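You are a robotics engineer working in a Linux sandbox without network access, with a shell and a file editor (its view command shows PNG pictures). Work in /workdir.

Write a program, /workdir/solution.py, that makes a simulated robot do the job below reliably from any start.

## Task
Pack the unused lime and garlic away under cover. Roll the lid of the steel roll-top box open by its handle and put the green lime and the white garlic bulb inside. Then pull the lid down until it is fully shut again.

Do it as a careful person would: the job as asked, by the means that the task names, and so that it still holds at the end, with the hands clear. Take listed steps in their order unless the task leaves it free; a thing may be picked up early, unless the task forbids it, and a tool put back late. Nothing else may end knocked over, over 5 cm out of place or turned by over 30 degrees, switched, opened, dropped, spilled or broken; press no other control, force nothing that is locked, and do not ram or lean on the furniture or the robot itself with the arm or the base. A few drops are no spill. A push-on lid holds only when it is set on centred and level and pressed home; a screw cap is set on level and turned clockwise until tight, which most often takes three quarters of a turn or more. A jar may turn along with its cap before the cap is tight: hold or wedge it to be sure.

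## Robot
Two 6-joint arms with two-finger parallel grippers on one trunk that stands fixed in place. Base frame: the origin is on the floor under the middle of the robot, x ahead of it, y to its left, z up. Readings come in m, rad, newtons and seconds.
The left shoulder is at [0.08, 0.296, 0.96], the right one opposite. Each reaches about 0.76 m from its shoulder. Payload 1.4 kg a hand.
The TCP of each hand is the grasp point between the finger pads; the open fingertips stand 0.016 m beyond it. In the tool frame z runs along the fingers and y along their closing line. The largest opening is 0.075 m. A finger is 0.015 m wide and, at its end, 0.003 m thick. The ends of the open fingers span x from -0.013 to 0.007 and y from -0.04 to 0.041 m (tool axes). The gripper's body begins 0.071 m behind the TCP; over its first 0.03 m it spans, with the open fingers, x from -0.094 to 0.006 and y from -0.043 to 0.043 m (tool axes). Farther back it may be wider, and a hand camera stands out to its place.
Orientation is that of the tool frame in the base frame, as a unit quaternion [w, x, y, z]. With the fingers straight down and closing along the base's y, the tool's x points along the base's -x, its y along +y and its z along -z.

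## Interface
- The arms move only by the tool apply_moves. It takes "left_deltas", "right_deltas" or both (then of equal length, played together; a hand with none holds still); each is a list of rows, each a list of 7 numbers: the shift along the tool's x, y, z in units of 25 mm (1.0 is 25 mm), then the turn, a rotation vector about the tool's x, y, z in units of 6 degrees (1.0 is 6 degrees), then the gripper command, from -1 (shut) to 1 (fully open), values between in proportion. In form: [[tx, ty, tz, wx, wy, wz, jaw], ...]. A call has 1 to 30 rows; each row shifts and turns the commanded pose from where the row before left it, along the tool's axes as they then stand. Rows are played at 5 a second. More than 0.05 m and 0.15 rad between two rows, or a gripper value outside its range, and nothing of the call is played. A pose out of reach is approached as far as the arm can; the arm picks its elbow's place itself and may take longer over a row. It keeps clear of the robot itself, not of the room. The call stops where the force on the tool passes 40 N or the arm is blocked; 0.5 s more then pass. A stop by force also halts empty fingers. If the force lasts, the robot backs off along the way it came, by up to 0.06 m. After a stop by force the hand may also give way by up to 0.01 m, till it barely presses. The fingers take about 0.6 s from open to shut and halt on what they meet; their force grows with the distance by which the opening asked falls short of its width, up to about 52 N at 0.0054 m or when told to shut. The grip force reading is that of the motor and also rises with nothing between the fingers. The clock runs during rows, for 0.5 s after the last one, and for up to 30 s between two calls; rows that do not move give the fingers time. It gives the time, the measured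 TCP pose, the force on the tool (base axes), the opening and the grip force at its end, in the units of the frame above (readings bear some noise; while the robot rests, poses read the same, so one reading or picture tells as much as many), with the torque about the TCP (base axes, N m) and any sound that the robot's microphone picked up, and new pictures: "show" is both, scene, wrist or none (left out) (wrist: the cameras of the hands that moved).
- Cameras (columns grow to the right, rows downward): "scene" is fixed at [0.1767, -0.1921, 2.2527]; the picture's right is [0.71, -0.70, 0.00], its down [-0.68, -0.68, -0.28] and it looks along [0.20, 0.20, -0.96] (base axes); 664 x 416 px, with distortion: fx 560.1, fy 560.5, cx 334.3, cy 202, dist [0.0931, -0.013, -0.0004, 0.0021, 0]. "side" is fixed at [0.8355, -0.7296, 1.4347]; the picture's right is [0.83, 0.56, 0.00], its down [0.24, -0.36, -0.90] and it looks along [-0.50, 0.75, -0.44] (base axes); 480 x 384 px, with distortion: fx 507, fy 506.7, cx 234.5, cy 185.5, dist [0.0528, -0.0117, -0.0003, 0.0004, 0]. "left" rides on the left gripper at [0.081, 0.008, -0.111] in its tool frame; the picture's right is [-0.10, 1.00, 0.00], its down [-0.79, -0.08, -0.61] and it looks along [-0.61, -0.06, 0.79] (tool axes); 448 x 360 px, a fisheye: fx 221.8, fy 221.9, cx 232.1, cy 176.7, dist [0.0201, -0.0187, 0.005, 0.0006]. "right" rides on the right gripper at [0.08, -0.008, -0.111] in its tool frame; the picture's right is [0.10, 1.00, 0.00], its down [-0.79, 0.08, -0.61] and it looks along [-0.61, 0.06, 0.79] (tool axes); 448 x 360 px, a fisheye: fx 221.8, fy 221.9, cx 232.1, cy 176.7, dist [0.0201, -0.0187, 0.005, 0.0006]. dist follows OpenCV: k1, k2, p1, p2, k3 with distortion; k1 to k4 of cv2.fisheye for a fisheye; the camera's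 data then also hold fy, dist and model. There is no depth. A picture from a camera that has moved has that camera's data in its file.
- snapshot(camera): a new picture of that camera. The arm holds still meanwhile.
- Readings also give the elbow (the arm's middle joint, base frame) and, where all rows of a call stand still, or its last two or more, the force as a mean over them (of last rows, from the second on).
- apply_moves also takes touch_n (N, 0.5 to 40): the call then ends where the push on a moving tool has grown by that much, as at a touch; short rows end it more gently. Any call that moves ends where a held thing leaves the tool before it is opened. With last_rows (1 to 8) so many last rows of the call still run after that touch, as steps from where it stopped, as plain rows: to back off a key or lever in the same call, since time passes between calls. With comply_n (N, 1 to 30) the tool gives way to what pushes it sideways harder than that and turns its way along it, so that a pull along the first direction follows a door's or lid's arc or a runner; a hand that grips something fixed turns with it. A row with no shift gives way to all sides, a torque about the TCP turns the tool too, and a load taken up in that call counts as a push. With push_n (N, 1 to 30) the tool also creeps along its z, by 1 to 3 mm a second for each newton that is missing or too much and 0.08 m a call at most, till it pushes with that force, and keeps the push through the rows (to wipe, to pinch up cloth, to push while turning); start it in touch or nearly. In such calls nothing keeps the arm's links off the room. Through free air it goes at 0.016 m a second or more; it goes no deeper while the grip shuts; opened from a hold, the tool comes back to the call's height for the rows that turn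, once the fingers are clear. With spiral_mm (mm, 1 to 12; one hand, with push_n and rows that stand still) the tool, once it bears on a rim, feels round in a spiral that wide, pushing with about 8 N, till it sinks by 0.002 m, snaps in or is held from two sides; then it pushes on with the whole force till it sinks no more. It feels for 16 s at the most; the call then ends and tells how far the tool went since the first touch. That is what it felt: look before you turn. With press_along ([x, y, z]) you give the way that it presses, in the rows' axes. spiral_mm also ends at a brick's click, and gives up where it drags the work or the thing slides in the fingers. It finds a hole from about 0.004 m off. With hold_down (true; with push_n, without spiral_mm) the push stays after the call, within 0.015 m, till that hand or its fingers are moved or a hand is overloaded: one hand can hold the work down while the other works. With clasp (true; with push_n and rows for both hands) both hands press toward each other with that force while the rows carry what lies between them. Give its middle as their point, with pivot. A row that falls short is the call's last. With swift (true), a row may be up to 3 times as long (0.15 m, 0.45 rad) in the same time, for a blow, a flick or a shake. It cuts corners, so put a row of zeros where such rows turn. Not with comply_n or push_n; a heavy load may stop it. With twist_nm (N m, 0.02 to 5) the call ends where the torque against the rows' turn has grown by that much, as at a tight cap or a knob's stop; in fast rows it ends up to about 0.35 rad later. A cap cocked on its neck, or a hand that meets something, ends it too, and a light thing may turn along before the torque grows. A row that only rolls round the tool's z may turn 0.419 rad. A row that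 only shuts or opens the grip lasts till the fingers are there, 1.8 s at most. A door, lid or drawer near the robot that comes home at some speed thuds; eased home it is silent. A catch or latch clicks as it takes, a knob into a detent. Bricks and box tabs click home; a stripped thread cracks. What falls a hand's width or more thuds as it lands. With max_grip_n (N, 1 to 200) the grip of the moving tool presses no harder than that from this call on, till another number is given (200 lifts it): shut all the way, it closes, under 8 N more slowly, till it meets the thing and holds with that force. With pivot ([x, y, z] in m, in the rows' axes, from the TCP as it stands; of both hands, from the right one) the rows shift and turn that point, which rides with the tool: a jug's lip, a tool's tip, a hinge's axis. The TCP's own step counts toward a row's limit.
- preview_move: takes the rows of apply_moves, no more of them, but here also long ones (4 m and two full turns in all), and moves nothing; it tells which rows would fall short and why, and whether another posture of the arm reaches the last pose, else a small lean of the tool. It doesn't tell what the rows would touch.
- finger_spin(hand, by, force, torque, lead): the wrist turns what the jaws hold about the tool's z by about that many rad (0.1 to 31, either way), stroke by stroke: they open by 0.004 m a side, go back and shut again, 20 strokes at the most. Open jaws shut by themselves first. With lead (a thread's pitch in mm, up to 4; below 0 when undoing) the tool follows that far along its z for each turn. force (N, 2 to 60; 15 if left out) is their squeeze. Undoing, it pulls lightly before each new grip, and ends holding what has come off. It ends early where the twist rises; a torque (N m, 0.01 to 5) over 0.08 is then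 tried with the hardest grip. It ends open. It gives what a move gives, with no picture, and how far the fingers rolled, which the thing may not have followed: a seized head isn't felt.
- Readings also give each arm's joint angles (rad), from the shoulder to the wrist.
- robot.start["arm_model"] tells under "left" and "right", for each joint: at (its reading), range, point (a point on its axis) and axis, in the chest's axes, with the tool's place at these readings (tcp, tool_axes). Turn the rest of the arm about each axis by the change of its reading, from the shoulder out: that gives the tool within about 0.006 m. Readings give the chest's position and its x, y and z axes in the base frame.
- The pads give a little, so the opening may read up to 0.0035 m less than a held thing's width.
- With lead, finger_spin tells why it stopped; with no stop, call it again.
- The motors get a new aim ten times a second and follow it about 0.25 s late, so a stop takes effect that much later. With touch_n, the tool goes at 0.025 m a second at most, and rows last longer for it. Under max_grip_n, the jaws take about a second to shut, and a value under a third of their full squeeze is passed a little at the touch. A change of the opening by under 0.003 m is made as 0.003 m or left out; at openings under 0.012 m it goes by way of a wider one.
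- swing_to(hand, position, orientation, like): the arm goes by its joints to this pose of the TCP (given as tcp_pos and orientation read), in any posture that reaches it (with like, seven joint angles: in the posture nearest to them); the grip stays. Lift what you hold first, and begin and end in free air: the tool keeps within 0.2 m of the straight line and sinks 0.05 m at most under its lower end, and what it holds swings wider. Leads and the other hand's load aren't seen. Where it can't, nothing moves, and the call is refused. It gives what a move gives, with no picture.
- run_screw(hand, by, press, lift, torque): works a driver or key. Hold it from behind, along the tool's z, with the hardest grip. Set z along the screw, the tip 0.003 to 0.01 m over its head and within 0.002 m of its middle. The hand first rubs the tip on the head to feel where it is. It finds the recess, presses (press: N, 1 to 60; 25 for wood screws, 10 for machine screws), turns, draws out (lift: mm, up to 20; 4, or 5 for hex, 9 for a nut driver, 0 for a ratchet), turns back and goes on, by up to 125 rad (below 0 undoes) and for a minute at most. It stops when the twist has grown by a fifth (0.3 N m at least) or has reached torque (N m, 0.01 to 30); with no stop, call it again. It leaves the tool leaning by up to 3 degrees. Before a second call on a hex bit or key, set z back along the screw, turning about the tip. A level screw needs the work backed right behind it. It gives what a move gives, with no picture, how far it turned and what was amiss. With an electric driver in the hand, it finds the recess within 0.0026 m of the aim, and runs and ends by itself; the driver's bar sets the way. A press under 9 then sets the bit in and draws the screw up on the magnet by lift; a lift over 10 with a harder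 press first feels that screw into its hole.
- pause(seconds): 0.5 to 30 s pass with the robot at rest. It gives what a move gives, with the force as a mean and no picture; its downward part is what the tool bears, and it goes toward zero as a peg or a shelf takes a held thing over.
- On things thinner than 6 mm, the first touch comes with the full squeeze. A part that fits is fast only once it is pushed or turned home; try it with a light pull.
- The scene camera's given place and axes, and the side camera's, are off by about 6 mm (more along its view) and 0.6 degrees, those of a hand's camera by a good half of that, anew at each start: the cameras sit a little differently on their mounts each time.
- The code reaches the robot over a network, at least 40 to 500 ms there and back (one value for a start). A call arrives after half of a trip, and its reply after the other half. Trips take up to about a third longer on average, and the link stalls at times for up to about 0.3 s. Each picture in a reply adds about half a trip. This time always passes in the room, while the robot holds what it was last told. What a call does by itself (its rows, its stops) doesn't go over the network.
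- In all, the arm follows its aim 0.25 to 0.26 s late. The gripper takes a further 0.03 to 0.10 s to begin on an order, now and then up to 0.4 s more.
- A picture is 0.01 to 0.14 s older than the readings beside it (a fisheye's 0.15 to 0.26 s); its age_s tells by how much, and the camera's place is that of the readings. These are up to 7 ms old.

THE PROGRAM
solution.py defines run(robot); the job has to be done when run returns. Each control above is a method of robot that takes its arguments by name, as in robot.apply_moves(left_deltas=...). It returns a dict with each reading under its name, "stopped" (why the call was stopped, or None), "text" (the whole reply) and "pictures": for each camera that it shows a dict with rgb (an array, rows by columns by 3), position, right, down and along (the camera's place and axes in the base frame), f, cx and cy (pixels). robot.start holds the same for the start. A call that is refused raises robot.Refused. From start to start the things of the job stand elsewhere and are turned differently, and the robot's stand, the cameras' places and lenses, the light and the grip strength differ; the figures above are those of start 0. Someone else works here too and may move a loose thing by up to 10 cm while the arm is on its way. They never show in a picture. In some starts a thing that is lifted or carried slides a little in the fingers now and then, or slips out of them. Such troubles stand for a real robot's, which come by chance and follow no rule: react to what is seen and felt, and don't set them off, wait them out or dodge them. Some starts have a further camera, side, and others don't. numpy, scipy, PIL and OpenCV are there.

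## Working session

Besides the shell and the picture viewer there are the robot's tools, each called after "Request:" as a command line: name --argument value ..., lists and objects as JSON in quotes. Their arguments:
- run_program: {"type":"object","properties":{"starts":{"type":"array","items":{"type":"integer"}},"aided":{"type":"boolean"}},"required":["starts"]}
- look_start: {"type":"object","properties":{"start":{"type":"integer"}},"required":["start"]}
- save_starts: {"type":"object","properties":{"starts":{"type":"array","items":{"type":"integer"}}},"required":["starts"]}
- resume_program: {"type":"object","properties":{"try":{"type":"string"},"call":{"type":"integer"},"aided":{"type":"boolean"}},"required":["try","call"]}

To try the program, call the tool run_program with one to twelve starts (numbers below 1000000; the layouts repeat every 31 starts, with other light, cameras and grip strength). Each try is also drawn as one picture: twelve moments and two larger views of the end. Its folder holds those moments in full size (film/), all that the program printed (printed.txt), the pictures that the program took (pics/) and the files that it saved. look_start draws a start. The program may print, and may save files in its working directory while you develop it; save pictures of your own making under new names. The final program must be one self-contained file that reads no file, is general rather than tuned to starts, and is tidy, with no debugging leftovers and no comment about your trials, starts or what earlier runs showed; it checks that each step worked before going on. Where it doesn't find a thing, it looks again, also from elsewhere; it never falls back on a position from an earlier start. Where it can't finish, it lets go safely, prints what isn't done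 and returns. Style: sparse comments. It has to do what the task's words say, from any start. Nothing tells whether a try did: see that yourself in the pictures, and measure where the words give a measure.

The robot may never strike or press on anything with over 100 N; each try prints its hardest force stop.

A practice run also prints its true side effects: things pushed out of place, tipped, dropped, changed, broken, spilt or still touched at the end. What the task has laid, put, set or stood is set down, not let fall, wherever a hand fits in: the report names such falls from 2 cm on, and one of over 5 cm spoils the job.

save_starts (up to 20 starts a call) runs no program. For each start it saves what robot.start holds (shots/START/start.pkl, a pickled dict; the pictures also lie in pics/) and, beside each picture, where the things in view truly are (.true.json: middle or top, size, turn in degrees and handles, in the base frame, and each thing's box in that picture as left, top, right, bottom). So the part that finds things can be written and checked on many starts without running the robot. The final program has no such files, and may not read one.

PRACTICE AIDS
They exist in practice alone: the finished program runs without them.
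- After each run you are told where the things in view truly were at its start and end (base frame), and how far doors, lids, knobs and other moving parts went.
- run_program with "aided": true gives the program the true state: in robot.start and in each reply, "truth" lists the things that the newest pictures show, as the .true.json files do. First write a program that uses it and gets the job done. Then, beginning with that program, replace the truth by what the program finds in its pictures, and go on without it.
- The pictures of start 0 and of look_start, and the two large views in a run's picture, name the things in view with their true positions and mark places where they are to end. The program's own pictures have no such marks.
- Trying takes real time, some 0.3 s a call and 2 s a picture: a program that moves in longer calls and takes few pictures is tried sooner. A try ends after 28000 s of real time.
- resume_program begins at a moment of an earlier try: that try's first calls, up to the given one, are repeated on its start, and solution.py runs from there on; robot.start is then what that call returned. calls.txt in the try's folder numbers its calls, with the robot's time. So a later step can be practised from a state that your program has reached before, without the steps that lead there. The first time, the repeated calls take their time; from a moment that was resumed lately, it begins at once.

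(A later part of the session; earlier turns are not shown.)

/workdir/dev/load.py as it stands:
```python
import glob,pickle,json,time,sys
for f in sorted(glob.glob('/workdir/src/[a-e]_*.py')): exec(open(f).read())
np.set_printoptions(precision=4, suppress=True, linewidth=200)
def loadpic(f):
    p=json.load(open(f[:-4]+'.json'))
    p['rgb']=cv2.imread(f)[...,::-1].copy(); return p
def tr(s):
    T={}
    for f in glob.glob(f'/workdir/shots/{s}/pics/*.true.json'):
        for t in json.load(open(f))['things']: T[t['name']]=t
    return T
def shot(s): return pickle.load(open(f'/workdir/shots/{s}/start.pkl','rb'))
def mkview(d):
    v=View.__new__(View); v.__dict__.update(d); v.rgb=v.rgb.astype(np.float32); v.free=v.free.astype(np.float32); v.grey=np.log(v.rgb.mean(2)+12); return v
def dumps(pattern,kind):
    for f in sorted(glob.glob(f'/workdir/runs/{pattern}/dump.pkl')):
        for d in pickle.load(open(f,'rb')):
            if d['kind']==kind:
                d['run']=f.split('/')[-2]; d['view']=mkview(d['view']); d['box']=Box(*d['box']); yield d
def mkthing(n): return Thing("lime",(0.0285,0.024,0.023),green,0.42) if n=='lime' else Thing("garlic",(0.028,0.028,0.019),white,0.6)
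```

```bash
cd /workdir; cat src/e_job.py
```

```text
# The job

class Job:
    BAR_WIDTHS, BAR_OPENING, BAR_GRIP, BINDING = (0.004, 0.014), 0.036, 30, 1.3
    THING_WIDTHS, THING_GRIP = (0.03, 0.068), 15
    LIFT, DOORSTEP, DEEP_ENOUGH = 0.028, -0.225, -0.125
    OPEN_ENOUGH, SHUT = 56 * DEG, 1.5 * DEG

    def __init__(self, robot):
        self.robot = robot
        self.arms = [Arm(robot, "left"), Arm(robot, "right")]
        self.things = [Thing("lime", (0.0285, 0.024, 0.023), green, 0.42),
                       Thing("garlic", (0.028, 0.028, 0.019), white, 0.6)]
        self.box, self.counter, self.bowls, self.height_error = None, None, [], 0.0
        self.lid_arm = self.lid_error = None
        self.misses = []

    # Looking

    def obstacles(self, *ignored):
        found = [self.box, *self.bowls, *(thing for thing in self.things if thing.pos is not None)]
        return [obstacle for obstacle in found if obstacle is not None and obstacle not in ignored]

    def clutter(self):
        return [solid for obstacle in self.obstacles() for solid in obstacle.solids()]

    def scene(self):
        view = View(self.robot.snapshot(camera="scene")["pictures"]["scene"])
        view.origin[2] -= self.height_error
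        return view.without([solid for arm in self.arms for solid in arm.solids()])

    def other_views(self):
        """New pictures of the counter, first from the scene camera and then from the hands."""
        yield self.scene()
        for heading in (-0.45, 0.15):
            for arm in self.arms:
                self.travel(arm, arm.pose_at(np.r_[heading * arm.sign, Arm.LOOKOUT, 0, 0]))
                view = arm.locate(self.counter, self.clutter())
                self.park(arm)
                yield view

    def survey(self):
        view = self.scene()
        pose, score = find_box(view)
        if score > Box.SURE:
            self.box, self.height_error = Box(pose), pose[3]
            view.origin[2] -= self.height_error
        self.counter = Counter(view.without(self.clutter()))
        if self.box is None:
            found = (find_box(other) for other in self.other_views())
            self.box = next((Box(pose) for pose, score in found if score > Box.SURE), None)
        if self.box is None:
            raise Unfinished("the box was not found")
        self.watch_things(view)

    def watch_box(self):
        """Look where the box stands now, and give the picture."""
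        view = self.scene()
        pose, score = find_box(view, self.box.pose)
        if score > 0.7 * Box.SURE:
            self.box = Box(pose, self.box.lid)
        return view

    def watch_lid(self, view):
        """Correct the lid's angle where the picture clearly shows the handle elsewhere."""
        span, slack, margin = (12, 1.01, 0.04) if view.fisheye else (90, 7, 0.25)
        angles = np.arange(0, Box.OPEN, DEG)
        off = np.abs(angles - np.clip(self.box.lid, 0, Box.OPEN)) / DEG
        support = np.where(off < span, lid_support(view, self.box, angles), -1)
        if support.max() > support[off < slack].max() + margin:
            self.box.lid = angles[support.argmax()]

    def spot(self, thing, view, reach=None):
        """Look for a thing within reach of where it was, or anywhere, which takes a better match."""
        if reach and thing.pos is None:
            return False
        pos, yaw, score = thing.find(view, self.box, reach)
        found = score > thing.sure + (0 if reach else 0.12)
        if found:
            thing.pos, thing.yaw = pos, yaw
        return found

    def watch_things(self, scene, close_up=None):
        self.bowls = Bowl.find_all(scene.without(self.box.solids())) or self.bowls
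        for thing in self.things:
            seen = close_up is not None and self.spot(thing, close_up, 0.05)
            if not (self.spot(thing, scene) or self.spot(thing, scene, 0.02) or seen):
                self.search(thing)

    def search(self, thing):
        """A thing that was deep in the box and shows nowhere else is still in there."""
        found = any(self.spot(thing, view) for view in self.other_views())
        if not found and not self.is_packed(thing):
            thing.pos = None

    # Moving through free air

    def clearance(self, arm, pose, opening, *targets):
        """Least gap between the arm and all but its targets. Joints near their stops count as a small gap."""
        centres, radii = arm.balls(pose, opening)
        height = centres[..., 2] - COUNTER - (Box.FLOOR * self.box.on_floor(centres) if self.box else 0)
        height[..., -1] = 1
        if targets:
            height[..., :Arm.TIP_BALLS] += 0.03
        gaps = np.min([height, *(obstacle.distance(centres) for obstacle in self.obstacles(*targets))], 0) - radii
        return np.minimum(gaps.min(-1), 0.15 * arm.chain.slack(arm.angles(pose)))

    def travel(self, arm, goal, opening=None):
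        """Go by the joints, folding the arm on the way where that keeps it clear."""
        def cost(path):
            gaps = self.clearance(arm, stacked(path), max(arm.opening, arm.width))
            return np.sum(np.maximum(0.035 - gaps, 0) ** 2) + 1e-5 * len(path)

        arm.opening = arm.opening if opening is None else opening
        for _ in range(3):
            start, end = arm.angles(arm.goal), arm.angles(goal)
            out, back = (np.r_[q[0], Arm.FOLDED, q[4:]] for q in (start, end))
            if arm.follow(min((arm.sweep([start, *via, end]) for via in ([], [out], [back], [out, back])), key=cost)):
                return
            arm.move(backed(arm.pose, 0.03, 0.02))
        raise Unfinished(f"the {arm.side} arm is blocked")

    def park(self, arm):
        if norm(arm.goal[0] - arm.rest[0]) > 0.03:
            self.travel(arm, arm.rest)

    def raise_hands(self):
        for arm in self.arms:
            p, R = arm.pose
            for z in np.arange(COUNTER + 0.12, p[2] + 0.01, -0.01):
                lifted = np.r_[p[:2], z], R
                if arm.chain.slack(arm.angles(lifted)) > 0.05:
                    arm.move(lifted, step=0.025)
                    break
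            arm.follow(arm.sweep([arm.angles(arm.goal), arm.angles(arm.rest)]))

    # The lid

    def handle_grasp(self, arm, lid):
        """The bar lies flat between the pads, so it can turn there. The hand is as steep as its reach allows."""
        p = self.box.bar(lid, 0.015 * arm.sign)
        R = pointing(self.box.yaw, np.arange(45, -20, -0.5) * DEG, arm.sign * np.pi / 2)
        return p, R[np.minimum(arm.angles((p, R))[:, 2], 0.55).argmax()]

    def widest(self, arm):
        """The widest lid angle short of the stop that this arm reaches."""
        angles = np.arange(Box.OPEN - 3 * DEG, 0, -DEG)
        return next((lid for lid in angles if arm.chain.slack(arm.angles(self.handle_grasp(arm, lid))) > 0.3), 0.0)

    def choose_lid_arm(self):
        def merit(arm):
            widest = self.widest(arm)
            arc = [self.handle_grasp(arm, lid) for lid in np.linspace(0, widest, 5)]
            gap = self.clearance(arm, stacked(arc + [backed(arc[0], 0.05)]), self.BAR_OPENING, self.box).min()
            return min(gap, 0.015) + 0.1 * widest - 0.05 * norm(arc[0][0] - arm.chain.base)

        return max(self.arms, key=merit)

    def reach_handle(self, depth, by_sight):
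        """Bring the open fingers round the bar. False if the box has moved meanwhile or the way is blocked."""
        arm, planned = self.lid_arm, self.handle_grasp(self.lid_arm, self.box.lid)
        self.travel(arm, backed(planned, 0.09, 0.02), self.BAR_OPENING)
        if by_sight:
            arm.locate(self.counter, self.clutter())
        self.watch_box()
        grasp = self.handle_grasp(arm, self.box.lid)
        if norm(grasp[0] - planned[0]) > 0.02 or not arm.settle(backed(grasp, 0.045)):
            return False
        if by_sight:
            arm.locate(self.counter, self.clutter())
        return arm.settle(backed(grasp, 0.035)) and arm.settle(backed(grasp, -depth))

    def take_handle(self):
        """The first grip on the bar fixes the hand's error, so that the hand then reads the lid's angle."""
        for attempt, depth in enumerate((-0.002, -0.002, -0.002, 0.006, -0.008, 0.012)):
            if self.lid_error is None:
                self.lid_arm = self.choose_lid_arm()
            arm = self.lid_arm
            arm.error = self.lid_error or arm.error
            if self.reach_handle(depth, self.lid_error is None or attempt > 1):
                arm.grip(self.BAR_GRIP)
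            if arm.holds(*self.BAR_WIDTHS):
                if self.lid_error is None:
                    self.lid_error = self.handle_grasp(arm, self.box.lid)[0] - arm.reading[0], arm.error[1]
                arm.error = self.lid_error
                self.box.lid = self.box.lid_for(arm.pose[0])
                return
            self.leave_handle()
            self.park(arm)
            self.watch_lid(self.watch_box())
        raise Unfinished("the handle could not be gripped")

    def leave_handle(self):
        arm = self.lid_arm
        arm.unload()
        arm.release(self.BAR_OPENING)
        arm.move(backed(arm.pose, 0.05), backed(arm.pose, 0.09, 0.02))

    def roll(self, target, force):
        """One step along the lid's arc. Gives the force for the next step, or None if the grip is lost or binds."""
        arm, box = self.lid_arm, self.box
        way = np.sign(target - box.lid)
        tangent = unit(box.bar(target + way * DEG, 0) - box.bar(target, 0))
        moved = arm.push(self.handle_grasp(arm, target), force * tangent, 0.0015 if target < 3 * DEG else 0.006)
        if not arm.holds(*self.BAR_WIDTHS):
            return None
        box.lid = box.lid_for(arm.pose[0])
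        if not moved or abs(arm.torque @ box.axes[:, 1]) > self.BINDING:
            return None
        return np.clip(force + 0.5 * (way * (target - box.lid) / DEG - 1), 0, 12)

    def roll_open(self):
        """Roll up to the stop, or until the lid's rear edge meets something and the box begins to give way."""
        arm, force, place, goal = self.lid_arm, 2.0, None, self.widest(self.lid_arm)
        for _ in range(30):
            if force is None or self.box.lid > goal - DEG:
                break
            watched = self.box.lid > 50 * DEG
            if watched:
                self.watch_box()
                self.box.lid = self.box.lid_for(arm.pose[0])
                place = self.box.corners() if place is None else place
                if norm(self.box.corners() - place).max() > 0.006:
                    break
            force = self.roll(min(self.box.lid + (3 if watched else 6) * DEG, goal), force)
        if arm.holds(*self.BAR_WIDTHS):
            arm.unload()
            self.watch_box()
            self.box.lid = self.box.lid_for(arm.pose[0])

    def roll_shut(self):
        """Roll down until a growing push no longer moves the lid."""
        force, stalls = 2.0, 0
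        for _ in range(50):
            before = self.box.lid
            force = self.roll(before - np.clip(before / 3, 2.5 * DEG, 6 * DEG), force)
            stalls = stalls + 1 if self.box.lid > before - 0.25 * DEG else 0
            if force is None or stalls == 4:
                break

    def open_lid(self):
        for _ in range(3):
            if self.box.lid < self.OPEN_ENOUGH:
                self.take_handle()
                self.roll_open()
                self.leave_handle()
                self.park(self.lid_arm)
                self.watch_lid(self.watch_box())
        if self.box.lid < self.OPEN_ENOUGH:
            raise Unfinished("the lid does not open far enough")

    def shut_lid(self):
        for _ in range(3):
            if self.box.lid > self.SHUT:
                self.take_handle()
                self.roll_shut()
                self.leave_handle()
                self.watch_box()
                self.watch_lid(self.lid_arm.locate(self.counter, self.clutter()))
                self.park(self.lid_arm)
                self.watch_lid(self.watch_box())

    # The lime and the garlic

    def is_packed(self, thing):
        if thing.pos is None:
            return False
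        return self.box.on_floor(thing.pos) and self.box.local(thing.pos)[0] > self.DEEP_ENOUGH

    def loose(self):
        return [thing for thing in self.things if thing.pos is not None and not self.is_packed(thing)]

    def misses_at(self, thing):
        return [(arm, axes) for pos, arm, axes in self.misses if norm(pos - thing.pos) < 0.015]

    def plan_place(self, arm, thing):
        x, y, heading, pitch = lattice(np.arange(-0.115, -0.069, 0.005), np.arange(-0.1, 0.11, 0.025),
                                       np.arange(-36, 37, 12) * DEG, np.arange(38, 47, 4) * DEG).T
        pose = self.box.grip_points(self.box.world(np.c_[x, y, 0 * x])), pointing(self.box.yaw + heading, pitch)
        gap = np.min([self.clearance(arm, backed(pose, *way), MAX_OPENING, thing)
                      for way in ((0, 0), (0, 0.005), (0.04, 0), (0.08, 0))], 0)
        side = np.sign(self.box.local(thing.pos)[1])
        cost = -np.minimum(gap, 0.018) + 0.35 * np.maximum(-0.08 - x, 0) + 0.04 * np.abs(y - 0.075 * side)
        cost += 0.003 * np.abs(arm.angles(pose)[:, 4]) - 0.005 * pitch
        best = cost.argmin()
        return cost[best], (pose[0][best], pose[1][best])

    def plan_grasp(self, arm, thing):
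        bearing = np.arctan2(*(thing.pos - arm.chain.base)[1::-1])
        heading, pitch = lattice(bearing + np.arange(-72, 73, 6) * DEG, np.array([40, 44, 48, 54, 62, 72]) * DEG).T
        pose = thing.grasp(pointing(heading, pitch))
        gap = np.min([self.clearance(arm, backed(pose, *way), MAX_OPENING, thing)
                      for way in ((0, 0), (0, self.LIFT), (0.04, 0), (0.075, 0.03))], 0)
        cost = -np.minimum(gap, 0.025) + 0.005 * np.abs(heading - bearing) + 0.02 * np.abs(pitch - 47 * DEG)
        cost += 1.2 * (thing.radii[0] - thing.radii[1]) * np.sin(heading - thing.yaw) ** 2
        for tried, axes in self.misses_at(thing):
            if tried is arm:
                cost += 0.003 + 0.004 * (pose[1][..., 2] @ axes[:, 2] > np.cos(12 * DEG))
        best = cost.argmin()
        return cost[best], pose[1][best]

    def plan_carry(self, arm, thing, grasp, place):
        """A low way over the counter and in through the box's front."""
        def at_depth(pose, x, direction, up):
            p = pose[0] + direction * (x - self.box.local(pose[0])[0]) / (direction @ self.box.axes[:, 0])
            return p + up * Z, pose[1]

        def cost(way):
            path = stacked(through(*way))
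            gaps = self.clearance(arm, path, 2 * thing.radii[1], thing)
            for obstacle in self.obstacles(thing):
                gaps = np.minimum(gaps, obstacle.distance(path[0]) - thing.radii[0])
            onto_floor = np.diff(self.box.on_floor(path[0])).any() and len(way) == 2
            return 0.02 - min(gaps.min(), 0.02) + 0.05 * np.maximum(0.02 - gaps, 0).sum() + 2e-5 * len(gaps) + onto_floor

        forward, inward = self.box.axes[:, 0], place[1][:, 2] * (1, 1, 0)
        start, end = backed(grasp, 0, self.LIFT), backed(place, 0, 0.008)
        inside, door = (at_depth(place, x, inward, self.LIFT - Box.FLOOR) for x in (-0.15, self.DOORSTEP))
        clear = at_depth(start, min(self.box.local(grasp[0])[0], self.DOORSTEP - 0.01), forward, 0)
        vias = [[], [door], [clear, door], [clear, (clear[0], door[1]), door]]
        vias += [[backed(start, 0, 0.06), backed(clear, 0, 0.06), backed(door, 0, 0.06), door]]
        ways = [[start, end]] + [[start, *via, inside, end] for via in vias]
        return min(((cost(way), way) for way in ways), key=lambda option: option[0])

    def plan(self):
        """The thing to take next, the arm for it and the axes of the grasp."""
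        options = []
        for thing in self.loose():
            for arm in self.arms:
                grasp_cost, axes = self.plan_grasp(arm, thing)
                place_cost, place = self.plan_place(arm, thing)
                carry_cost, _ = self.plan_carry(arm, thing, thing.grasp(axes), place)
                cost = grasp_cost + place_cost + carry_cost + 0.02 * norm(thing.pos - arm.chain.base)
                options.append((cost, thing, arm, axes))
        return min(options, key=lambda option: option[0])[1:]

    def pick(self, arm, thing, axes):
        """Close in and grip. After a miss by the hand's camera, go by the scene camera, and so in turn."""
        planned, by_hand = thing.pos, len(self.misses_at(thing)) % 2 == 0
        self.travel(arm, backed(thing.grasp(axes), 0.075, 0.03), MAX_OPENING)
        for way in ((0.075, 0.03), (0.052, 0.004)):
            if not arm.settle(backed(thing.grasp(axes), *way)):
                return False
            view = arm.locate(self.counter, self.clutter())
            if by_hand and not (self.spot(thing, view, 0.03) and norm(thing.pos - planned) < 0.015):
                return False
        if arm.settle(backed(thing.grasp(axes), 0.04)) and arm.settle(thing.grasp(axes)):
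            arm.grip(self.THING_GRIP)
        return arm.holds(*self.THING_WIDTHS)

    def carry(self, arm, thing):
        """Take the thing into the box. False if it slips out or the way is blocked."""
        _, place = self.plan_place(arm, thing)
        _, way = self.plan_carry(arm, thing, arm.pose, place)
        legs = [leg for leg in (way[:1], way[1:-2], way[-2:-1], way[-1:]) if leg]
        arrived = all(arm.move(*leg) and arm.settle(leg[-1]) and arm.holds(*self.THING_WIDTHS) for leg in legs)
        if not arrived:
            arm.play([], still=5)
        thing.pos = self.box.grip_points(arm.pose[0])
        return arrived

    def set_down(self, arm):
        """Lower until the ground holds the hand back."""
        rest = self.box.grip_points(arm.pose[0]), arm.pose[1]
        for depth in (0.014, 0.024, 0.034):
            if not arm.move(backed(rest, 0, -depth), step=0.005) or arm.pose[0][2] > arm.goal[0][2] + 0.008:
                break
        arm.unload()

    def let_go(self, arm):
        if arm.holds(*self.THING_WIDTHS):
            self.set_down(arm)
        if arm.width > self.BAR_WIDTHS[0]:
            arm.release(MAX_OPENING)
        arm.move(backed(arm.goal, 0.06), backed(arm.goal, 0.09, 0.01))

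    def pack(self):
        self.watch_things(self.watch_box())
        for _ in range(16):
            if not self.loose():
                return
            thing, arm, axes = self.plan()
            attempt = thing.pos, arm, axes
            if not (self.pick(arm, thing, axes) and self.carry(arm, thing)):
                self.misses.append(attempt)
            self.let_go(arm)
            close_up = arm.look()
            self.park(arm)
            self.watch_things(self.watch_box(), close_up)
        if self.loose():
            raise Unfinished(f"the {self.loose()[0].name} could not be put in")

    def work(self):
        """A lid that won't shut is opened once more, to clear what lies in its way."""
        self.raise_hands()
        self.survey()
        for _ in range(2):
            self.open_lid()
            self.pack()
            self.shut_lid()
            if self.box.lid < self.SHUT:
                return

    def stand_down(self):
        for arm in self.arms:
            with contextlib.suppress(Unfinished, self.robot.Refused):
                if arm.holds(*self.BAR_WIDTHS) and arm is self.lid_arm:
                    self.leave_handle()
                elif arm.opening == 0:
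                    self.let_go(arm)
                self.park(arm)

    def undone(self):
        left = [f"the {thing.name} " + ("was not found" if thing.pos is None else "is not in the box")
                for thing in self.things if not self.is_packed(thing)]
        if self.box is not None and self.box.lid > self.SHUT:
            left.append("the lid is not shut")
        return left


def run(robot):
    job = Job(robot)
    try:
        job.work()
    except (Unfinished, robot.Refused) as reason:
        print(f"Stopped: {reason}.")
        job.stand_down()
    left = job.undone()
    print(f"Not done: {'; '.join(left)}." if left else "The lime and the garlic are in the box and its lid is shut.")
```

```bash
cd /workdir; cat src/c_things.py; cat dev/debug.py; ls runs | tail -30; cat runs/014_start54/log.txt | head -150
```

```text
# The lime and the garlic

def green(view):
    """How green each pixel is, and a map that steps up by about one at the rim of a green thing."""
    r, g, b = np.moveaxis(blur(view.rgb, 0.7) + 4, -1, 0)
    likeness = ramp(np.log(g / r), -0.15, 0.0) * ramp(np.log(g / b), 0.2, 0.5) * ramp(g, 15, 30)
    return likeness, likeness + np.minimum(np.log(g * g / (r * b)), 0.9) / 0.7


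def white(view):
    rgb = blur(view.rgb, 1.2 if view.fisheye else 0.7) + 8
    return ramp(rgb.min(2) / rgb.max(2), 0.45, 0.6) * ramp(rgb.mean(2), 40, 70), np.log(rgb[..., 2]) / 0.33


class Thing:
    """An ellipsoid of one colour that lies on the counter or on the box's floor."""

    def __init__(self, name, radii, colour, sure):
        self.name, self.radii, self.colour, self.sure = name, np.array(radii), colour, sure
        self.pos, self.yaw = None, 0.0

    def distance(self, points):
        return norm(points - self.pos) - self.radii[0]

    def solids(self):
        return [self.pos + (self.radii[0] + 0.005) * AROUND]

    def grasp(self, axes):
        return self.pos - 0.003 * unit(axes[..., 2] * (1, 1, 0)), axes

    def outline(self, view, centres, yaws, n):
        """Middles of the silhouettes and the spokes from there to their rims."""
        shape = turn(Z, yaws) * self.radii
        eye = np.einsum("nij,ni->nj", shape, view.origin - centres) / self.radii ** 2
        far = np.maximum(norm(eye), 1.2)[:, None]
        across = unit(np.cross(eye, (0.03, 0.02, 1)))
        down = np.cross(unit(eye), across)
        angles = np.arange(n)[:, None] * 2 * np.pi / n
        ring = (across[:, None] * np.cos(angles) + down[:, None] * np.sin(angles)) * np.sqrt(1 - far ** -2)[..., None]
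        return centres + np.einsum("nij,nj->ni", shape, unit(eye) / far), ring @ shape.transpose(0, 2, 1)

    def scorer(self, view, box, n, gap):
        """Scores places given as x, y and yaw."""
        likeness, relief = (np.float32(image) for image in self.colour(view))

        def score(places):
            centres = box.grip_points(places) + (self.radii[2] - GRIP_HEIGHT) * Z
            middle, spokes = self.outline(view, centres, places[:, 2], n)
            core, inner, outer = (view.project(middle[:, None] + k * spokes) for k in (0.45, 1 - gap, 1 + gap))
            seen = sample(view.free, inner) * sample(view.free, outer)
            steps = seen * np.tanh(sample(relief, inner) - sample(relief, outer))
            weakest = (steps + 0.7 * (1 - seen)).reshape(len(places), 4, -1).mean(2).min(1)
            rim = 0.7 * steps.sum(1) / np.maximum(seen.sum(1), 0.7 * n) + 0.3 * weakest
            return rim * sample(likeness * view.free, core).mean(1)

        return score

    def find(self, view, box, reach=None):
        """Position, yaw and score of the best match, anywhere or within reach of the last position."""
        if reach is None:
            places = lattice(np.arange(0.25, 0.85, 0.006), np.arange(-0.52, 0.52, 0.006), [0])
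        else:
            span = np.arange(-reach, reach + 0.001, 0.004)
            places = lattice(self.pos[0] + span, self.pos[1] + span, [self.yaw])
        room = box.distance(box.grip_points(places), handle=False) > 0.5 * self.radii[2]
        room &= ~box.on_floor(places) | (box.lid > 30 * DEG)
        values = np.where(room, self.scorer(view, box, 12, 0.25)(places), -1)
        medium, fine, found = self.scorer(view, box, 32, 0.15), self.scorer(view, box, 48, 0.08), []
        for _ in range(3):
            seed = places[values.argmax()].copy()
            values[norm(places[:, :2] - seed[:2]) < 0.025] = -1
            yaws = np.arange(0, np.pi, 0.5) if self.radii[0] > self.radii[1] else [0]
            best = max((climb(fine, climb(medium, np.r_[seed[:2], a], (0.003, 0.003, 0), 1)[0], (0.002, 0.002, 0.2), 3)
                        for a in yaws), key=lambda f: f[1])[0]
            found.append((box.grip_points(best), best[2], medium(best[None])[0]))
        return max(found, key=lambda f: f[2])


class Bowl:
    RADIUS, HEIGHT = 0.075, 0.068

    def __init__(self, xy):
        self.xy = xy

    @classmethod
    def find_all(cls, view):
        rgb = view.rgb + 8
        pale = np.float32(ramp(rgb.min(2) / rgb.max(2), 0.5, 0.72) * ramp(rgb.mean(2), 70, 130)) * view.free
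        field = view.edge_field(1.2)
        angles = np.arange(32)[:, None] * np.pi / 16 + (-0.01, 0.01)
        rim = cls.RADIUS * np.stack([np.cos(angles), np.sin(angles), 0 * angles], -1)
        tops = lattice(np.arange(0.3, 0.8, 0.005), np.arange(-0.6, 0.6, 0.005), [COUNTER + cls.HEIGHT])
        inner = view.project(tops[:, None] + 0.8 * rim[::2, 0])
        seen = np.maximum(sample(view.free, inner).mean(1), 0.35)
        filled = np.flatnonzero(sample(pale, inner).mean(1) > 0.75 * seen)
        scores = np.array([view.edge_support(field, tops[i] + rim).mean() / seen[i] for i in filled])
        bowls = []
        for top in tops[filled[np.argsort(-scores)[:np.sum(scores > 0.3)]]]:
            if all(norm(top[:2] - bowl.xy) > 2 * cls.RADIUS for bowl in bowls):
                bowls.append(cls(top[:2]))
        return bowls

    def distance(self, points):
        return meet(norm(points[..., :2] - self.xy) - self.RADIUS, points[..., 2] - COUNTER - self.HEIGHT)

    def solids(self):
        return [np.r_[self.xy, COUNTER + self.HEIGHT / 2] + (self.RADIUS + 0.01) * AROUND]



# ---- development add-on ----
import time as _time, traceback as _tb
np.set_printoptions(precision=4, suppress=True, linewidth=200)
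TRUTH={}
class Proxy:
    def __init__(s,robot):
        s.r=robot; s.start=robot.start; s.Refused=robot.Refused; s.n=0; s.t=0; s.note(robot.start)
    def note(s,r):
        for t in r.get('truth') or []: TRUTH[t['name']]=t
        s.t=r.get('time',s.t)
    def __getattr__(s,name):
        def call(**kw):
            r=getattr(s.r,name)(**kw); s.n+=1; s.note(r)
            extra=[l for l in r['text'].split('\n') if l and not l.startswith(('left','right','chest','time','stops so')) and name!='snapshot']
            if extra: print('      ## call',s.n,extra)
            return r
        return call
def mm(v): return (np.asarray(v)*1000).round().astype(int).tolist()
def lidtruth():
    t=TRUTH.get('steel roll-top box lid')
    return '' if not t else 'TRUE lid %.1f piv %s yaw %.1f'%(t['now'],t['pivot'][:2],-np.degrees(np.arcsin(t['axis'][0])))
def thingtruth(th):
    t=TRUTH.get('lime' if th.name=='lime' else 'garlic bulb')
    return '' if not t else 'TRUE %s yaw %s tilt %s'%(t['centre'],t['yaw'],t['tilt'])
def wrap(cls,name,after,before=None):
    f=cls.__dict__[name]
    def g(self,*a,**k):
        if before: print('[%d %.0fs]'%(PX.n,PX.t),name,before(self,*a))
        o=f(self,*a,**k)
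        if after: print('[%d %.0fs]  '%(PX.n,PX.t),name,after(self,o,*a))
        return o
    setattr(cls,name,g)
def hp(R): return 'h%.0f p%.0f'%(np.degrees(np.arctan2(R[1,2],R[0,2])),np.degrees(np.arcsin(-R[2,2])))
_m=Counter.matches
def _matches(s,v,r):
    o=_m(s,v,r); s.last=getattr(s,'last',[])[-2:]+[len(o[0])]; return o
Counter.matches=_matches
_r=Counter.register
def _register(s,*a):
    o=_r(s,*a); s.ok=o is not None; return o
Counter.register=_register
wrap(Arm,'locate',lambda s,o,c,*a:'%s %s n %s err %s rot %s'%(s.side,c.ok,c.last,mm(s.error[0]),np.degrees(rotvec(s.error[1])).round(1)))
wrap(Arm,'settle',lambda s,o,p,*a:'%s %s off %s rot %s lag %s'%(o,mm(p[0]),mm(s.pose[0]-p[0]),np.degrees(rotvec(s.pose[1]@p[1].T)).round(1),mm(s.lag[0])))
wrap(Arm,'grip',lambda s,o,f:'w %.4f force %s at %s'%(s.width,s.reply[s.side+'_grasp_force'],mm(s.pose[0])))
wrap(Thing,'find',lambda s,o,v,b,r=None:'%s %s reach %s -> %s yaw %.0f score %.2f %s'%(s.name,'wrist' if v.fisheye else 'scene',r,mm(o[0]),o[1]/DEG,o[2],thingtruth(s)))
_fb=find_box
def find_box(v,near=None):
    o=_fb(v,near); print('[%d]   find_box %s yaw %.1f dz %.0f score %.2f'%(PX.n,(o[0][:2]*1000).round(1),o[0][2]/DEG,o[0][3]*1000,o[1]),lidtruth()); return o
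_ls=lid_support
def lid_support(v,b,a):
    o=_ls(v,b,a); print('[%d]   lid_support %s expected %.1f (%.2f) best %.1f (%.2f)'%(PX.n,'wrist' if v.fisheye else 'scene',b.lid/DEG,o[np.abs(a-b.lid).argmin()],a[o.argmax()]/DEG,o.max()),o[:13].round(2) if v.fisheye else '',lidtruth()); return o
wrap(Job,'roll',lambda s,o,t,f:'to %.1f f %.1f -> %.1f w %.4f F %s T %s'%(t/DEG,f,s.box.lid/DEG,s.lid_arm.width,s.lid_arm.reply[s.lid_arm.side+'_contact_force'],s.lid_arm.torque.tolist()))
wrap(Job,'survey',lambda s,o:'bowls %s'%[mm(b.xy) for b in s.bowls])
wrap(Job,'take_handle',lambda s,o:'%s lid %.1f err %s'%(s.lid_arm.side,s.box.lid/DEG,mm(s.lid_arm.error[0])))
wrap(Job,'pick',lambda s,o,*a:o,lambda s,arm,t,R:'%s %s %s'%(arm.side,t.name,hp(R)))
wrap(Job,'carry',lambda s,o,arm,t:'%s w %.4f at %s %s'%(o,arm.width,mm(s.box.local(arm.pose[0])),hp(arm.pose[1])))
wrap(Job,'set_down',lambda s,o,arm:'w %.4f at %s'%(arm.width,mm(s.box.local(arm.pose[0]))))
wrap(Job,'search',None,lambda s,t:t.name)
_run=run
def run(robot):
    global PX
    PX=Proxy(robot)
    try: _run(PX)
    except Exception: print(_tb.format_exc())
    print('END calls',PX.n,'time',PX.t)
import pickle as _pk
DUMP=[]
def keepview(v):
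    return dict(rgb=v.rgb.astype(np.uint8),origin=v.origin.copy(),axes=v.axes,focal=v.focal,centre=v.centre,dist=v.dist,fisheye=v.fisheye,free=v.free>0.5)
_spot=Job.spot
def spot(s,t,v,reach=None):
    prev=None if t.pos is None else t.pos.copy()
    o=_spot(s,t,v,reach)
    T=TRUTH.get('lime' if t.name=='lime' else 'garlic bulb'); L=TRUTH.get('steel roll-top box lid')
    true=None
    if T and L:
        if not hasattr(s,'off'): s.off=s.box.origin[:2]-L['pivot'][:2]
        true=s.box.grip_points(np.r_[np.array(T['centre'][:2])+s.off,0])
    DUMP.append(dict(kind='spot',name=t.name,view=keepview(v),box=(s.box.pose,s.box.lid),prev=prev,reach=reach,true=true,T=T,n=PX.n,found=t.pos if o else None))
    if CHEAT and true is not None:
        if reach is None or norm(true-prev)<reach+0.01: t.pos=true; t.yaw=T['yaw']*DEG; return True
        t.pos=prev; return False
    return o
Job.spot=spot
_wl=Job.watch_lid
def watch_lid(s,v):
    DUMP.append(dict(kind='lid',view=keepview(v),box=(s.box.pose,s.box.lid),T=TRUTH.get('steel roll-top box lid'),n=PX.n)); return _wl(s,v)
Job.watch_lid=watch_lid
_run2=run
def run(robot):
    _run2(robot); _pk.dump(DUMP,open('dump.pkl','wb'))
CHEAT=False
import builtins as _b
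_LOG=[]
def print(*a,**k):
    line=' '.join(map(str,a)); _LOG.append(line)
    if not line.startswith(('[','      ##')): _b.print(line)
_run3=run
def run(robot):
    _run3(robot); open('log.txt','w').write('\n'.join(_LOG)+'\n')
010_start31
010_start33
010_start34
010_start35
010_start37
010_start38
010_start39
010_start40
010_start41
010_start42
010_start43
010_start44
011_start44
012_start35
013_start35
014_start45
014_start46
014_start47
014_start48
014_start50
014_start51
014_start52
014_start54
014_start55
014_start56
014_start59
014_start61
015_start54
016_start54
017_start54
[5]   find_box [671.5  29.5] yaw 0.0 dz 10 score 0.52 
[5 12s]   find lime scene reach None -> [381, 174, 932] yaw -14 score 0.97 
[5 12s]   find garlic scene reach None -> [426, -61, 932] yaw -14 score 0.99 
[5 12s]   survey bowls [[475, -285]]
[7 20s]   locate left True n [176, 146, 146] err [6, -28, -5] rot [ 4.8 -0.8 -2.9]
[8]   find_box [671.8  29.5] yaw 0.0 dz 0 score 0.54 
[10 25s]   settle True [439, 45, 995] off [0, 0, 0] rot [-0.1  0.1 -0.1] lag [-2, -1, -4]
[11 25s]   locate left True n [149, 129, 125] err [6, -29, -4] rot [ 4.9 -0.4 -3.3]
[13 28s]   settle True [446, 45, 987] off [0, 0, -3] rot [ 0.   0.5 -0.1] lag [-3, -1, 2]
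[14 29s]   settle True [469, 45, 964] off [-1, 1, 0] rot [ 0.1 -0.4  0.2] lag [-4, 0, 2]
[15 33s]   grip w 0.0078 force 29.3 at [469, 44, 965]
[15 33s]   take_handle left lid -0.0 err [7, -28, -6]
[16 35s]   roll to 6.0 f 2.0 -> 2.5 w 0.0078 F [-1.9, 1.6, -4.8] T [-0.1, -0.03, -0.04]
[17 37s]   roll to 8.5 f 3.2 -> 6.2 w 0.0078 F [-3.6, 3.4, -6.2] T [-0.1, 0.02, -0.03]
[18 39s]   roll to 12.2 f 3.9 -> 10.9 w 0.0078 F [-4.8, 3.9, -6.4] T [-0.04, 0.13, 0.0]
[19 41s]   roll to 16.9 f 4.1 -> 15.8 w 0.0078 F [-3.8, 2.0, -5.1] T [-0.08, 0.22, 0.03]
[20 43s]   roll to 21.8 f 4.1 -> 21.3 w 0.0081 F [-5.4, 5.0, -7.4] T [-0.02, 0.1, 0.0]
[21 44s]   roll to 27.3 f 3.8 -> 27.1 w 0.0081 F [-5.1, 3.1, -5.7] T [0.02, 0.12, -0.01]
[22 46s]   roll to 33.1 f 3.5 -> 33.2 w 0.0081 F [-5.5, 4.0, -5.9] T [0.07, 0.12, 0.05]
[23 48s]   roll to 39.2 f 2.9 -> 39.1 w 0.0081 F [-7.1, 4.6, -5.7] T [0.08, 0.09, -0.01]
[24 49s]   roll to 45.1 f 2.5 -> 43.7 w 0.0078 F [-7.3, 4.8, -5.1] T [0.03, 0.21, 0.06]
[25 51s]   roll to 49.7 f 2.7 -> 48.1 w 0.0078 F [-6.1, 4.1, -4.6] T [0.06, 0.23, 0.03]
      ## call 26 ['stopped in row 4 (left hand): the held thing left the tool; the commanded pose is now the measured one']
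[26 53s]   roll to 54.1 f 2.9 -> 48.1 w 0.0000 F [0.3, -0.2, 0.1] T [-0.01, -0.05, 0.03]
[31]   find_box [674.5  29. ] yaw -0.3 dz 0 score 0.49 
[31]   lid_support scene expected 48.1 (0.00) best 52.0 (0.40)  
[33]   find_box [676.8  29.3] yaw 0.1 dz 0 score 0.46 
[35 75s]   settle True [539, 44, 1126] off [1, -1, -3] rot [0.2 0.3 0. ] lag [2, -1, -8]
[37 78s]   settle True [547, 44, 1120] off [0, 1, 1] rot [-0.  -0.4 -0.3] lag [-1, 0, 0]
[38 79s]   settle True [573, 44, 1099] off [-3, 3, 0] rot [0.3 0.6 0.2] lag [-4, 2, 1]
[39 83s]   grip w 0.0000 force 5.6 at [572, 45, 1100]
[44]   find_box [674.8  29. ] yaw -0.3 dz 0 score 0.49 
[44]   lid_support scene expected 48.1 (0.00) best 52.0 (0.41)  
[46]   find_box [676.8  29.3] yaw 0.1 dz 0 score 0.46 
[47 105s]   settle True [539, 44, 1126] off [-1, -1, -4] rot [0.4 0.2 0.5] lag [-1, -1, -4]
[50 108s]   settle True [547, 44, 1120] off [0, 0, 0] rot [ 0.2  0.1 -0.3] lag [-2, 2, 5]
[52 111s]   settle True [573, 44, 1099] off [2, -2, 1] rot [-0.4 -0.2 -0. ] lag [-2, 0, 3]
[53 115s]   grip w 0.0000 force 9.2 at [576, 42, 1098]
[58]   find_box [674.3  29. ] yaw -0.3 dz 0 score 0.48 
[58]   lid_support scene expected 48.1 (-0.00) best 56.0 (0.29)  
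[60 133s]   locate left True n [242, 225, 224] err [4, -28, -2] rot [ 4.8 -0.5 -2.5]
[61]   find_box [676.3  29.3] yaw 0.0 dz 0 score 0.45 
[62 136s]   settle True [539, 44, 1126] off [-1, 1, -2] rot [0.4 0.2 0.5] lag [-1, 1, -2]
[63 136s]   locate left True n [175, 159, 160] err [4, -30, -1] rot [ 5.  -0.4 -2.7]
[64 138s]   settle True [547, 44, 1120] off [-1, 1, 4] rot [ 0.  -0.4 -0.1] lag [-2, 1, 2]
[65 140s]   settle True [572, 44, 1099] off [-1, 0, 1] rot [-0.2 -0.1  0.1] lag [-4, 2, 3]
[66 144s]   grip w 0.0000 force 6.1 at [572, 44, 1099]
[71]   find_box [674.5  29. ] yaw -0.2 dz 0 score 0.49 
[71]   lid_support scene expected 48.1 (0.01) best 56.0 (0.29)  
[73 162s]   locate left True n [232, 217, 220] err [4, -27, -1] rot [ 4.9 -0.6 -2.5]
[74]   find_box [675.5  29. ] yaw -0.2 dz 0 score 0.45 
[75 165s]   settle True [538, 44, 1127] off [-1, 1, 0] rot [ 0.3 -0.2  0.5] lag [-1, 1, 0]
[76 165s]   locate left True n [171, 162, 165] err [4, -29, -1] rot [ 5.  -0.5 -2.8]
[78 168s]   settle True [546, 44, 1120] off [0, 0, 2] rot [-0.4 -0.5 -0.1] lag [-3, 1, 6]
[79 170s]   settle True [578, 44, 1094] off [0, 1, -2] rot [ 0.1  0.7 -0. ] lag [-3, 2, 4]
[80 174s]   grip w 0.0000 force 11.1 at [580, 44, 1088]
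[85]   find_box [674.5  29. ] yaw -0.2 dz 0 score 0.48 
[85]   lid_support scene expected 48.1 (0.03) best 54.0 (0.43)  
[87 192s]   locate left True n [238, 226, 223] err [4, -28, -1] rot [ 4.8 -0.6 -2.5]
[88]   find_box [676.  29.] yaw -0.2 dz 0 score 0.45 
[89 196s]   settle True [538, 44, 1126] off [-2, 1, 1] rot [ 0.2 -0.2  0.5] lag [-2, 1, 1]
[90 196s]   locate left True n [175, 158, 156] err [4, -30, -1] rot [ 5.  -0.5 -2.7]
[92 199s]   settle True [546, 44, 1120] off [1, 0, -2] rot [ 0.2  0.1 -0.2] lag [-2, 1, 4]
[93 200s]   settle True [567, 44, 1103] off [-2, 2, -2] rot [ 0.8  0.7 -0. ] lag [-5, 3, 2]
[94 204s]   grip w 0.0000 force 11.2 at [568, 44, 1102]
[99]   find_box [674.8  29. ] yaw -0.2 dz 0 score 0.48 
[99]   lid_support scene expected 48.1 (0.02) best 54.0 (0.43)  
[101 222s]   locate left True n [237, 224, 222] err [4, -28, -1] rot [ 4.9 -0.5 -2.5]
[102]   find_box [675.5  29. ] yaw -0.2 dz 0 score 0.45 
[103 226s]   settle True [538, 45, 1127] off [-1, 1, -3] rot [1.  0.2 0.6] lag [-1, 1, -3]
[104 226s]   locate left True n [176, 163, 166] err [5, -30, -2] rot [ 5.  -0.1 -2.8]
[105 227s]   settle True [546, 45, 1120] off [-2, 0, 1] rot [-0.2  0.3  0.1] lag [-3, 0, -2]
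[108 232s]   settle True [583, 44, 1091] off [4, 0, 12] rot [-0.8 -2.3  0.2] lag [-2, 3, 34]
[109 236s]   grip w 0.0000 force 8.8 at [586, 42, 1075]
[114]   find_box [674.8  28.8] yaw -0.5 dz 0 score 0.53 
[114]   lid_support scene expected 48.1 (0.02) best 65.0 (0.25)  
Stopped: the handle could not be gripped.
Not done: the lime is not in the box; the garlic is not in the box; the lid is not shut.
END calls 114 time 248.0
```

```bash
cd /workdir; rm -rf src_bak2; cp -r src src_bak2; cat dev/t13.py; python dev/t13.py '010*'; python dev/t13.py '014*'; cat dev/t11.py
```

```text
import re,glob,sys,numpy as np
for f in sorted(glob.glob(f'runs/{sys.argv[1]}/log.txt')):
    L=open(f).read().split('\n'); err=None; out=[]
    for l in L:
        m=re.search(r'locate \w+ \w+ n .* err (\[.*?\])',l)
        if m: err=np.array(eval(m[1]))
        m=re.search(r'take_handle (\w+) lid (\S+) err (\[.*?\])',l)
        if m:
            d=err-np.array(eval(m[3]))
            out.append('%s lid %s'%(m[1],m[2])+(' depth %.1f lateral %.1f'%((d[0]-d[2])*.707,(d[0]+d[2])*.707) if not out else ''))
    T=[abs(eval(m[1])[1]) for l in L for m in [re.search(r'roll to.* T (\[.*?\])',l)] if m]
    print(f.split('/')[1],out,T and max(T))
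010_start31 ['left lid -0.0 depth 0.7 lateral 3.5', 'left lid 62.5'] []
010_start33 ['right lid -0.0 depth 1.4 lateral 2.8', 'right lid 62.9'] []
010_start34 ['right lid -0.0 depth 2.1 lateral 2.1', 'right lid 62.6'] []
010_start35 ['right lid -0.0 depth -2.1 lateral 2.1', 'right lid 71.7'] []
010_start37 ['right lid -0.0 depth 1.4 lateral 0.0', 'right lid 74.8'] []
010_start38 ['right lid -0.0 depth -2.1 lateral 0.7', 'right lid 63.5'] []
010_start39 ['right lid -0.0 depth 0.7 lateral -0.7', 'right lid 63.4'] []
010_start40 ['right lid -0.0 depth 2.1 lateral -2.1', 'right lid 64.9'] []
010_start41 ['right lid -0.0 depth 0.7 lateral 7.8', 'right lid 63.3'] []
010_start42 ['left lid -0.0 depth -0.7 lateral 0.7', 'left lid 70.2'] []
010_start43 ['right lid -0.0 depth 2.1 lateral 2.1', 'right lid 64.9'] []
010_start44 ['right lid -0.0 depth 1.4 lateral 1.4', 'right lid 65.3', 'right lid 37.0'] []
014_start45 ['right lid -0.0 depth -3.5 lateral 3.5', 'right lid 68.6'] 0.3
014_start46 ['left lid -0.0 depth -0.7 lateral -3.5', 'left lid 62.0'] 0.29
014_start47 ['right lid -0.0 depth -2.8 lateral -1.4', 'right lid 61.6'] 0.3
014_start48 ['right lid -0.0 depth 0.0 lateral -2.8', 'right lid 63.8'] 0.28
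014_start50 ['right lid -0.0 depth -1.4 lateral -1.4', 'right lid 63.9'] 0.29
014_start51 ['right lid -0.0 depth -2.8 lateral 1.4', 'right lid 61.3'] 0.31
014_start52 ['right lid -0.0 depth -2.1 lateral 2.1', 'right lid 64.6'] 0.25
014_start54 ['left lid -0.0 depth -2.1 lateral 0.7'] 0.23
014_start55 ['right lid -0.0 depth -0.7 lateral -0.7', 'right lid 68.2'] 0.27
014_start56 ['left lid -0.0 depth -2.8 lateral 2.8', 'left lid 62.8'] 0.26
014_start59 ['left lid -0.0 depth 0.0 lateral 4.2', 'left lid 62.0'] 0.31
014_start61 ['left lid -0.0 depth -1.4 lateral 2.8', 'left lid 63.7'] 0.2
exec(open('dev/load.py').read())
A=np.arange(-4,79)*DEG
for d in dumps(sys.argv[1],'lid'):
    v=d['view']; box=d['box']; edges=box.world(np.array([Box.handle_edges(a) for a in A])); out=[]
    for sg in ((2.5,4,6) if v.fisheye else (0.8,1.2,1.6)):
        s=v.edge_support(v.edge_field(sg),edges); posts=np.r_[:5,-5:0]; s=0.5*s.mean(1)+0.5*s[:,posts].mean(1)
        b=s.argmax(); rest=np.where(np.abs(A-A[b])>6*DEG,s,-1)
        out.append('%3.0f (%.2f) 2nd %3.0f (%.2f)'%(A[b]/DEG,s[b],A[rest.argmax()]/DEG,rest.max()))
    print(d['run'][9:],'w' if v.fisheye else 's',d['T'] and d['T']['now'],'|',' | '.join(out))
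```

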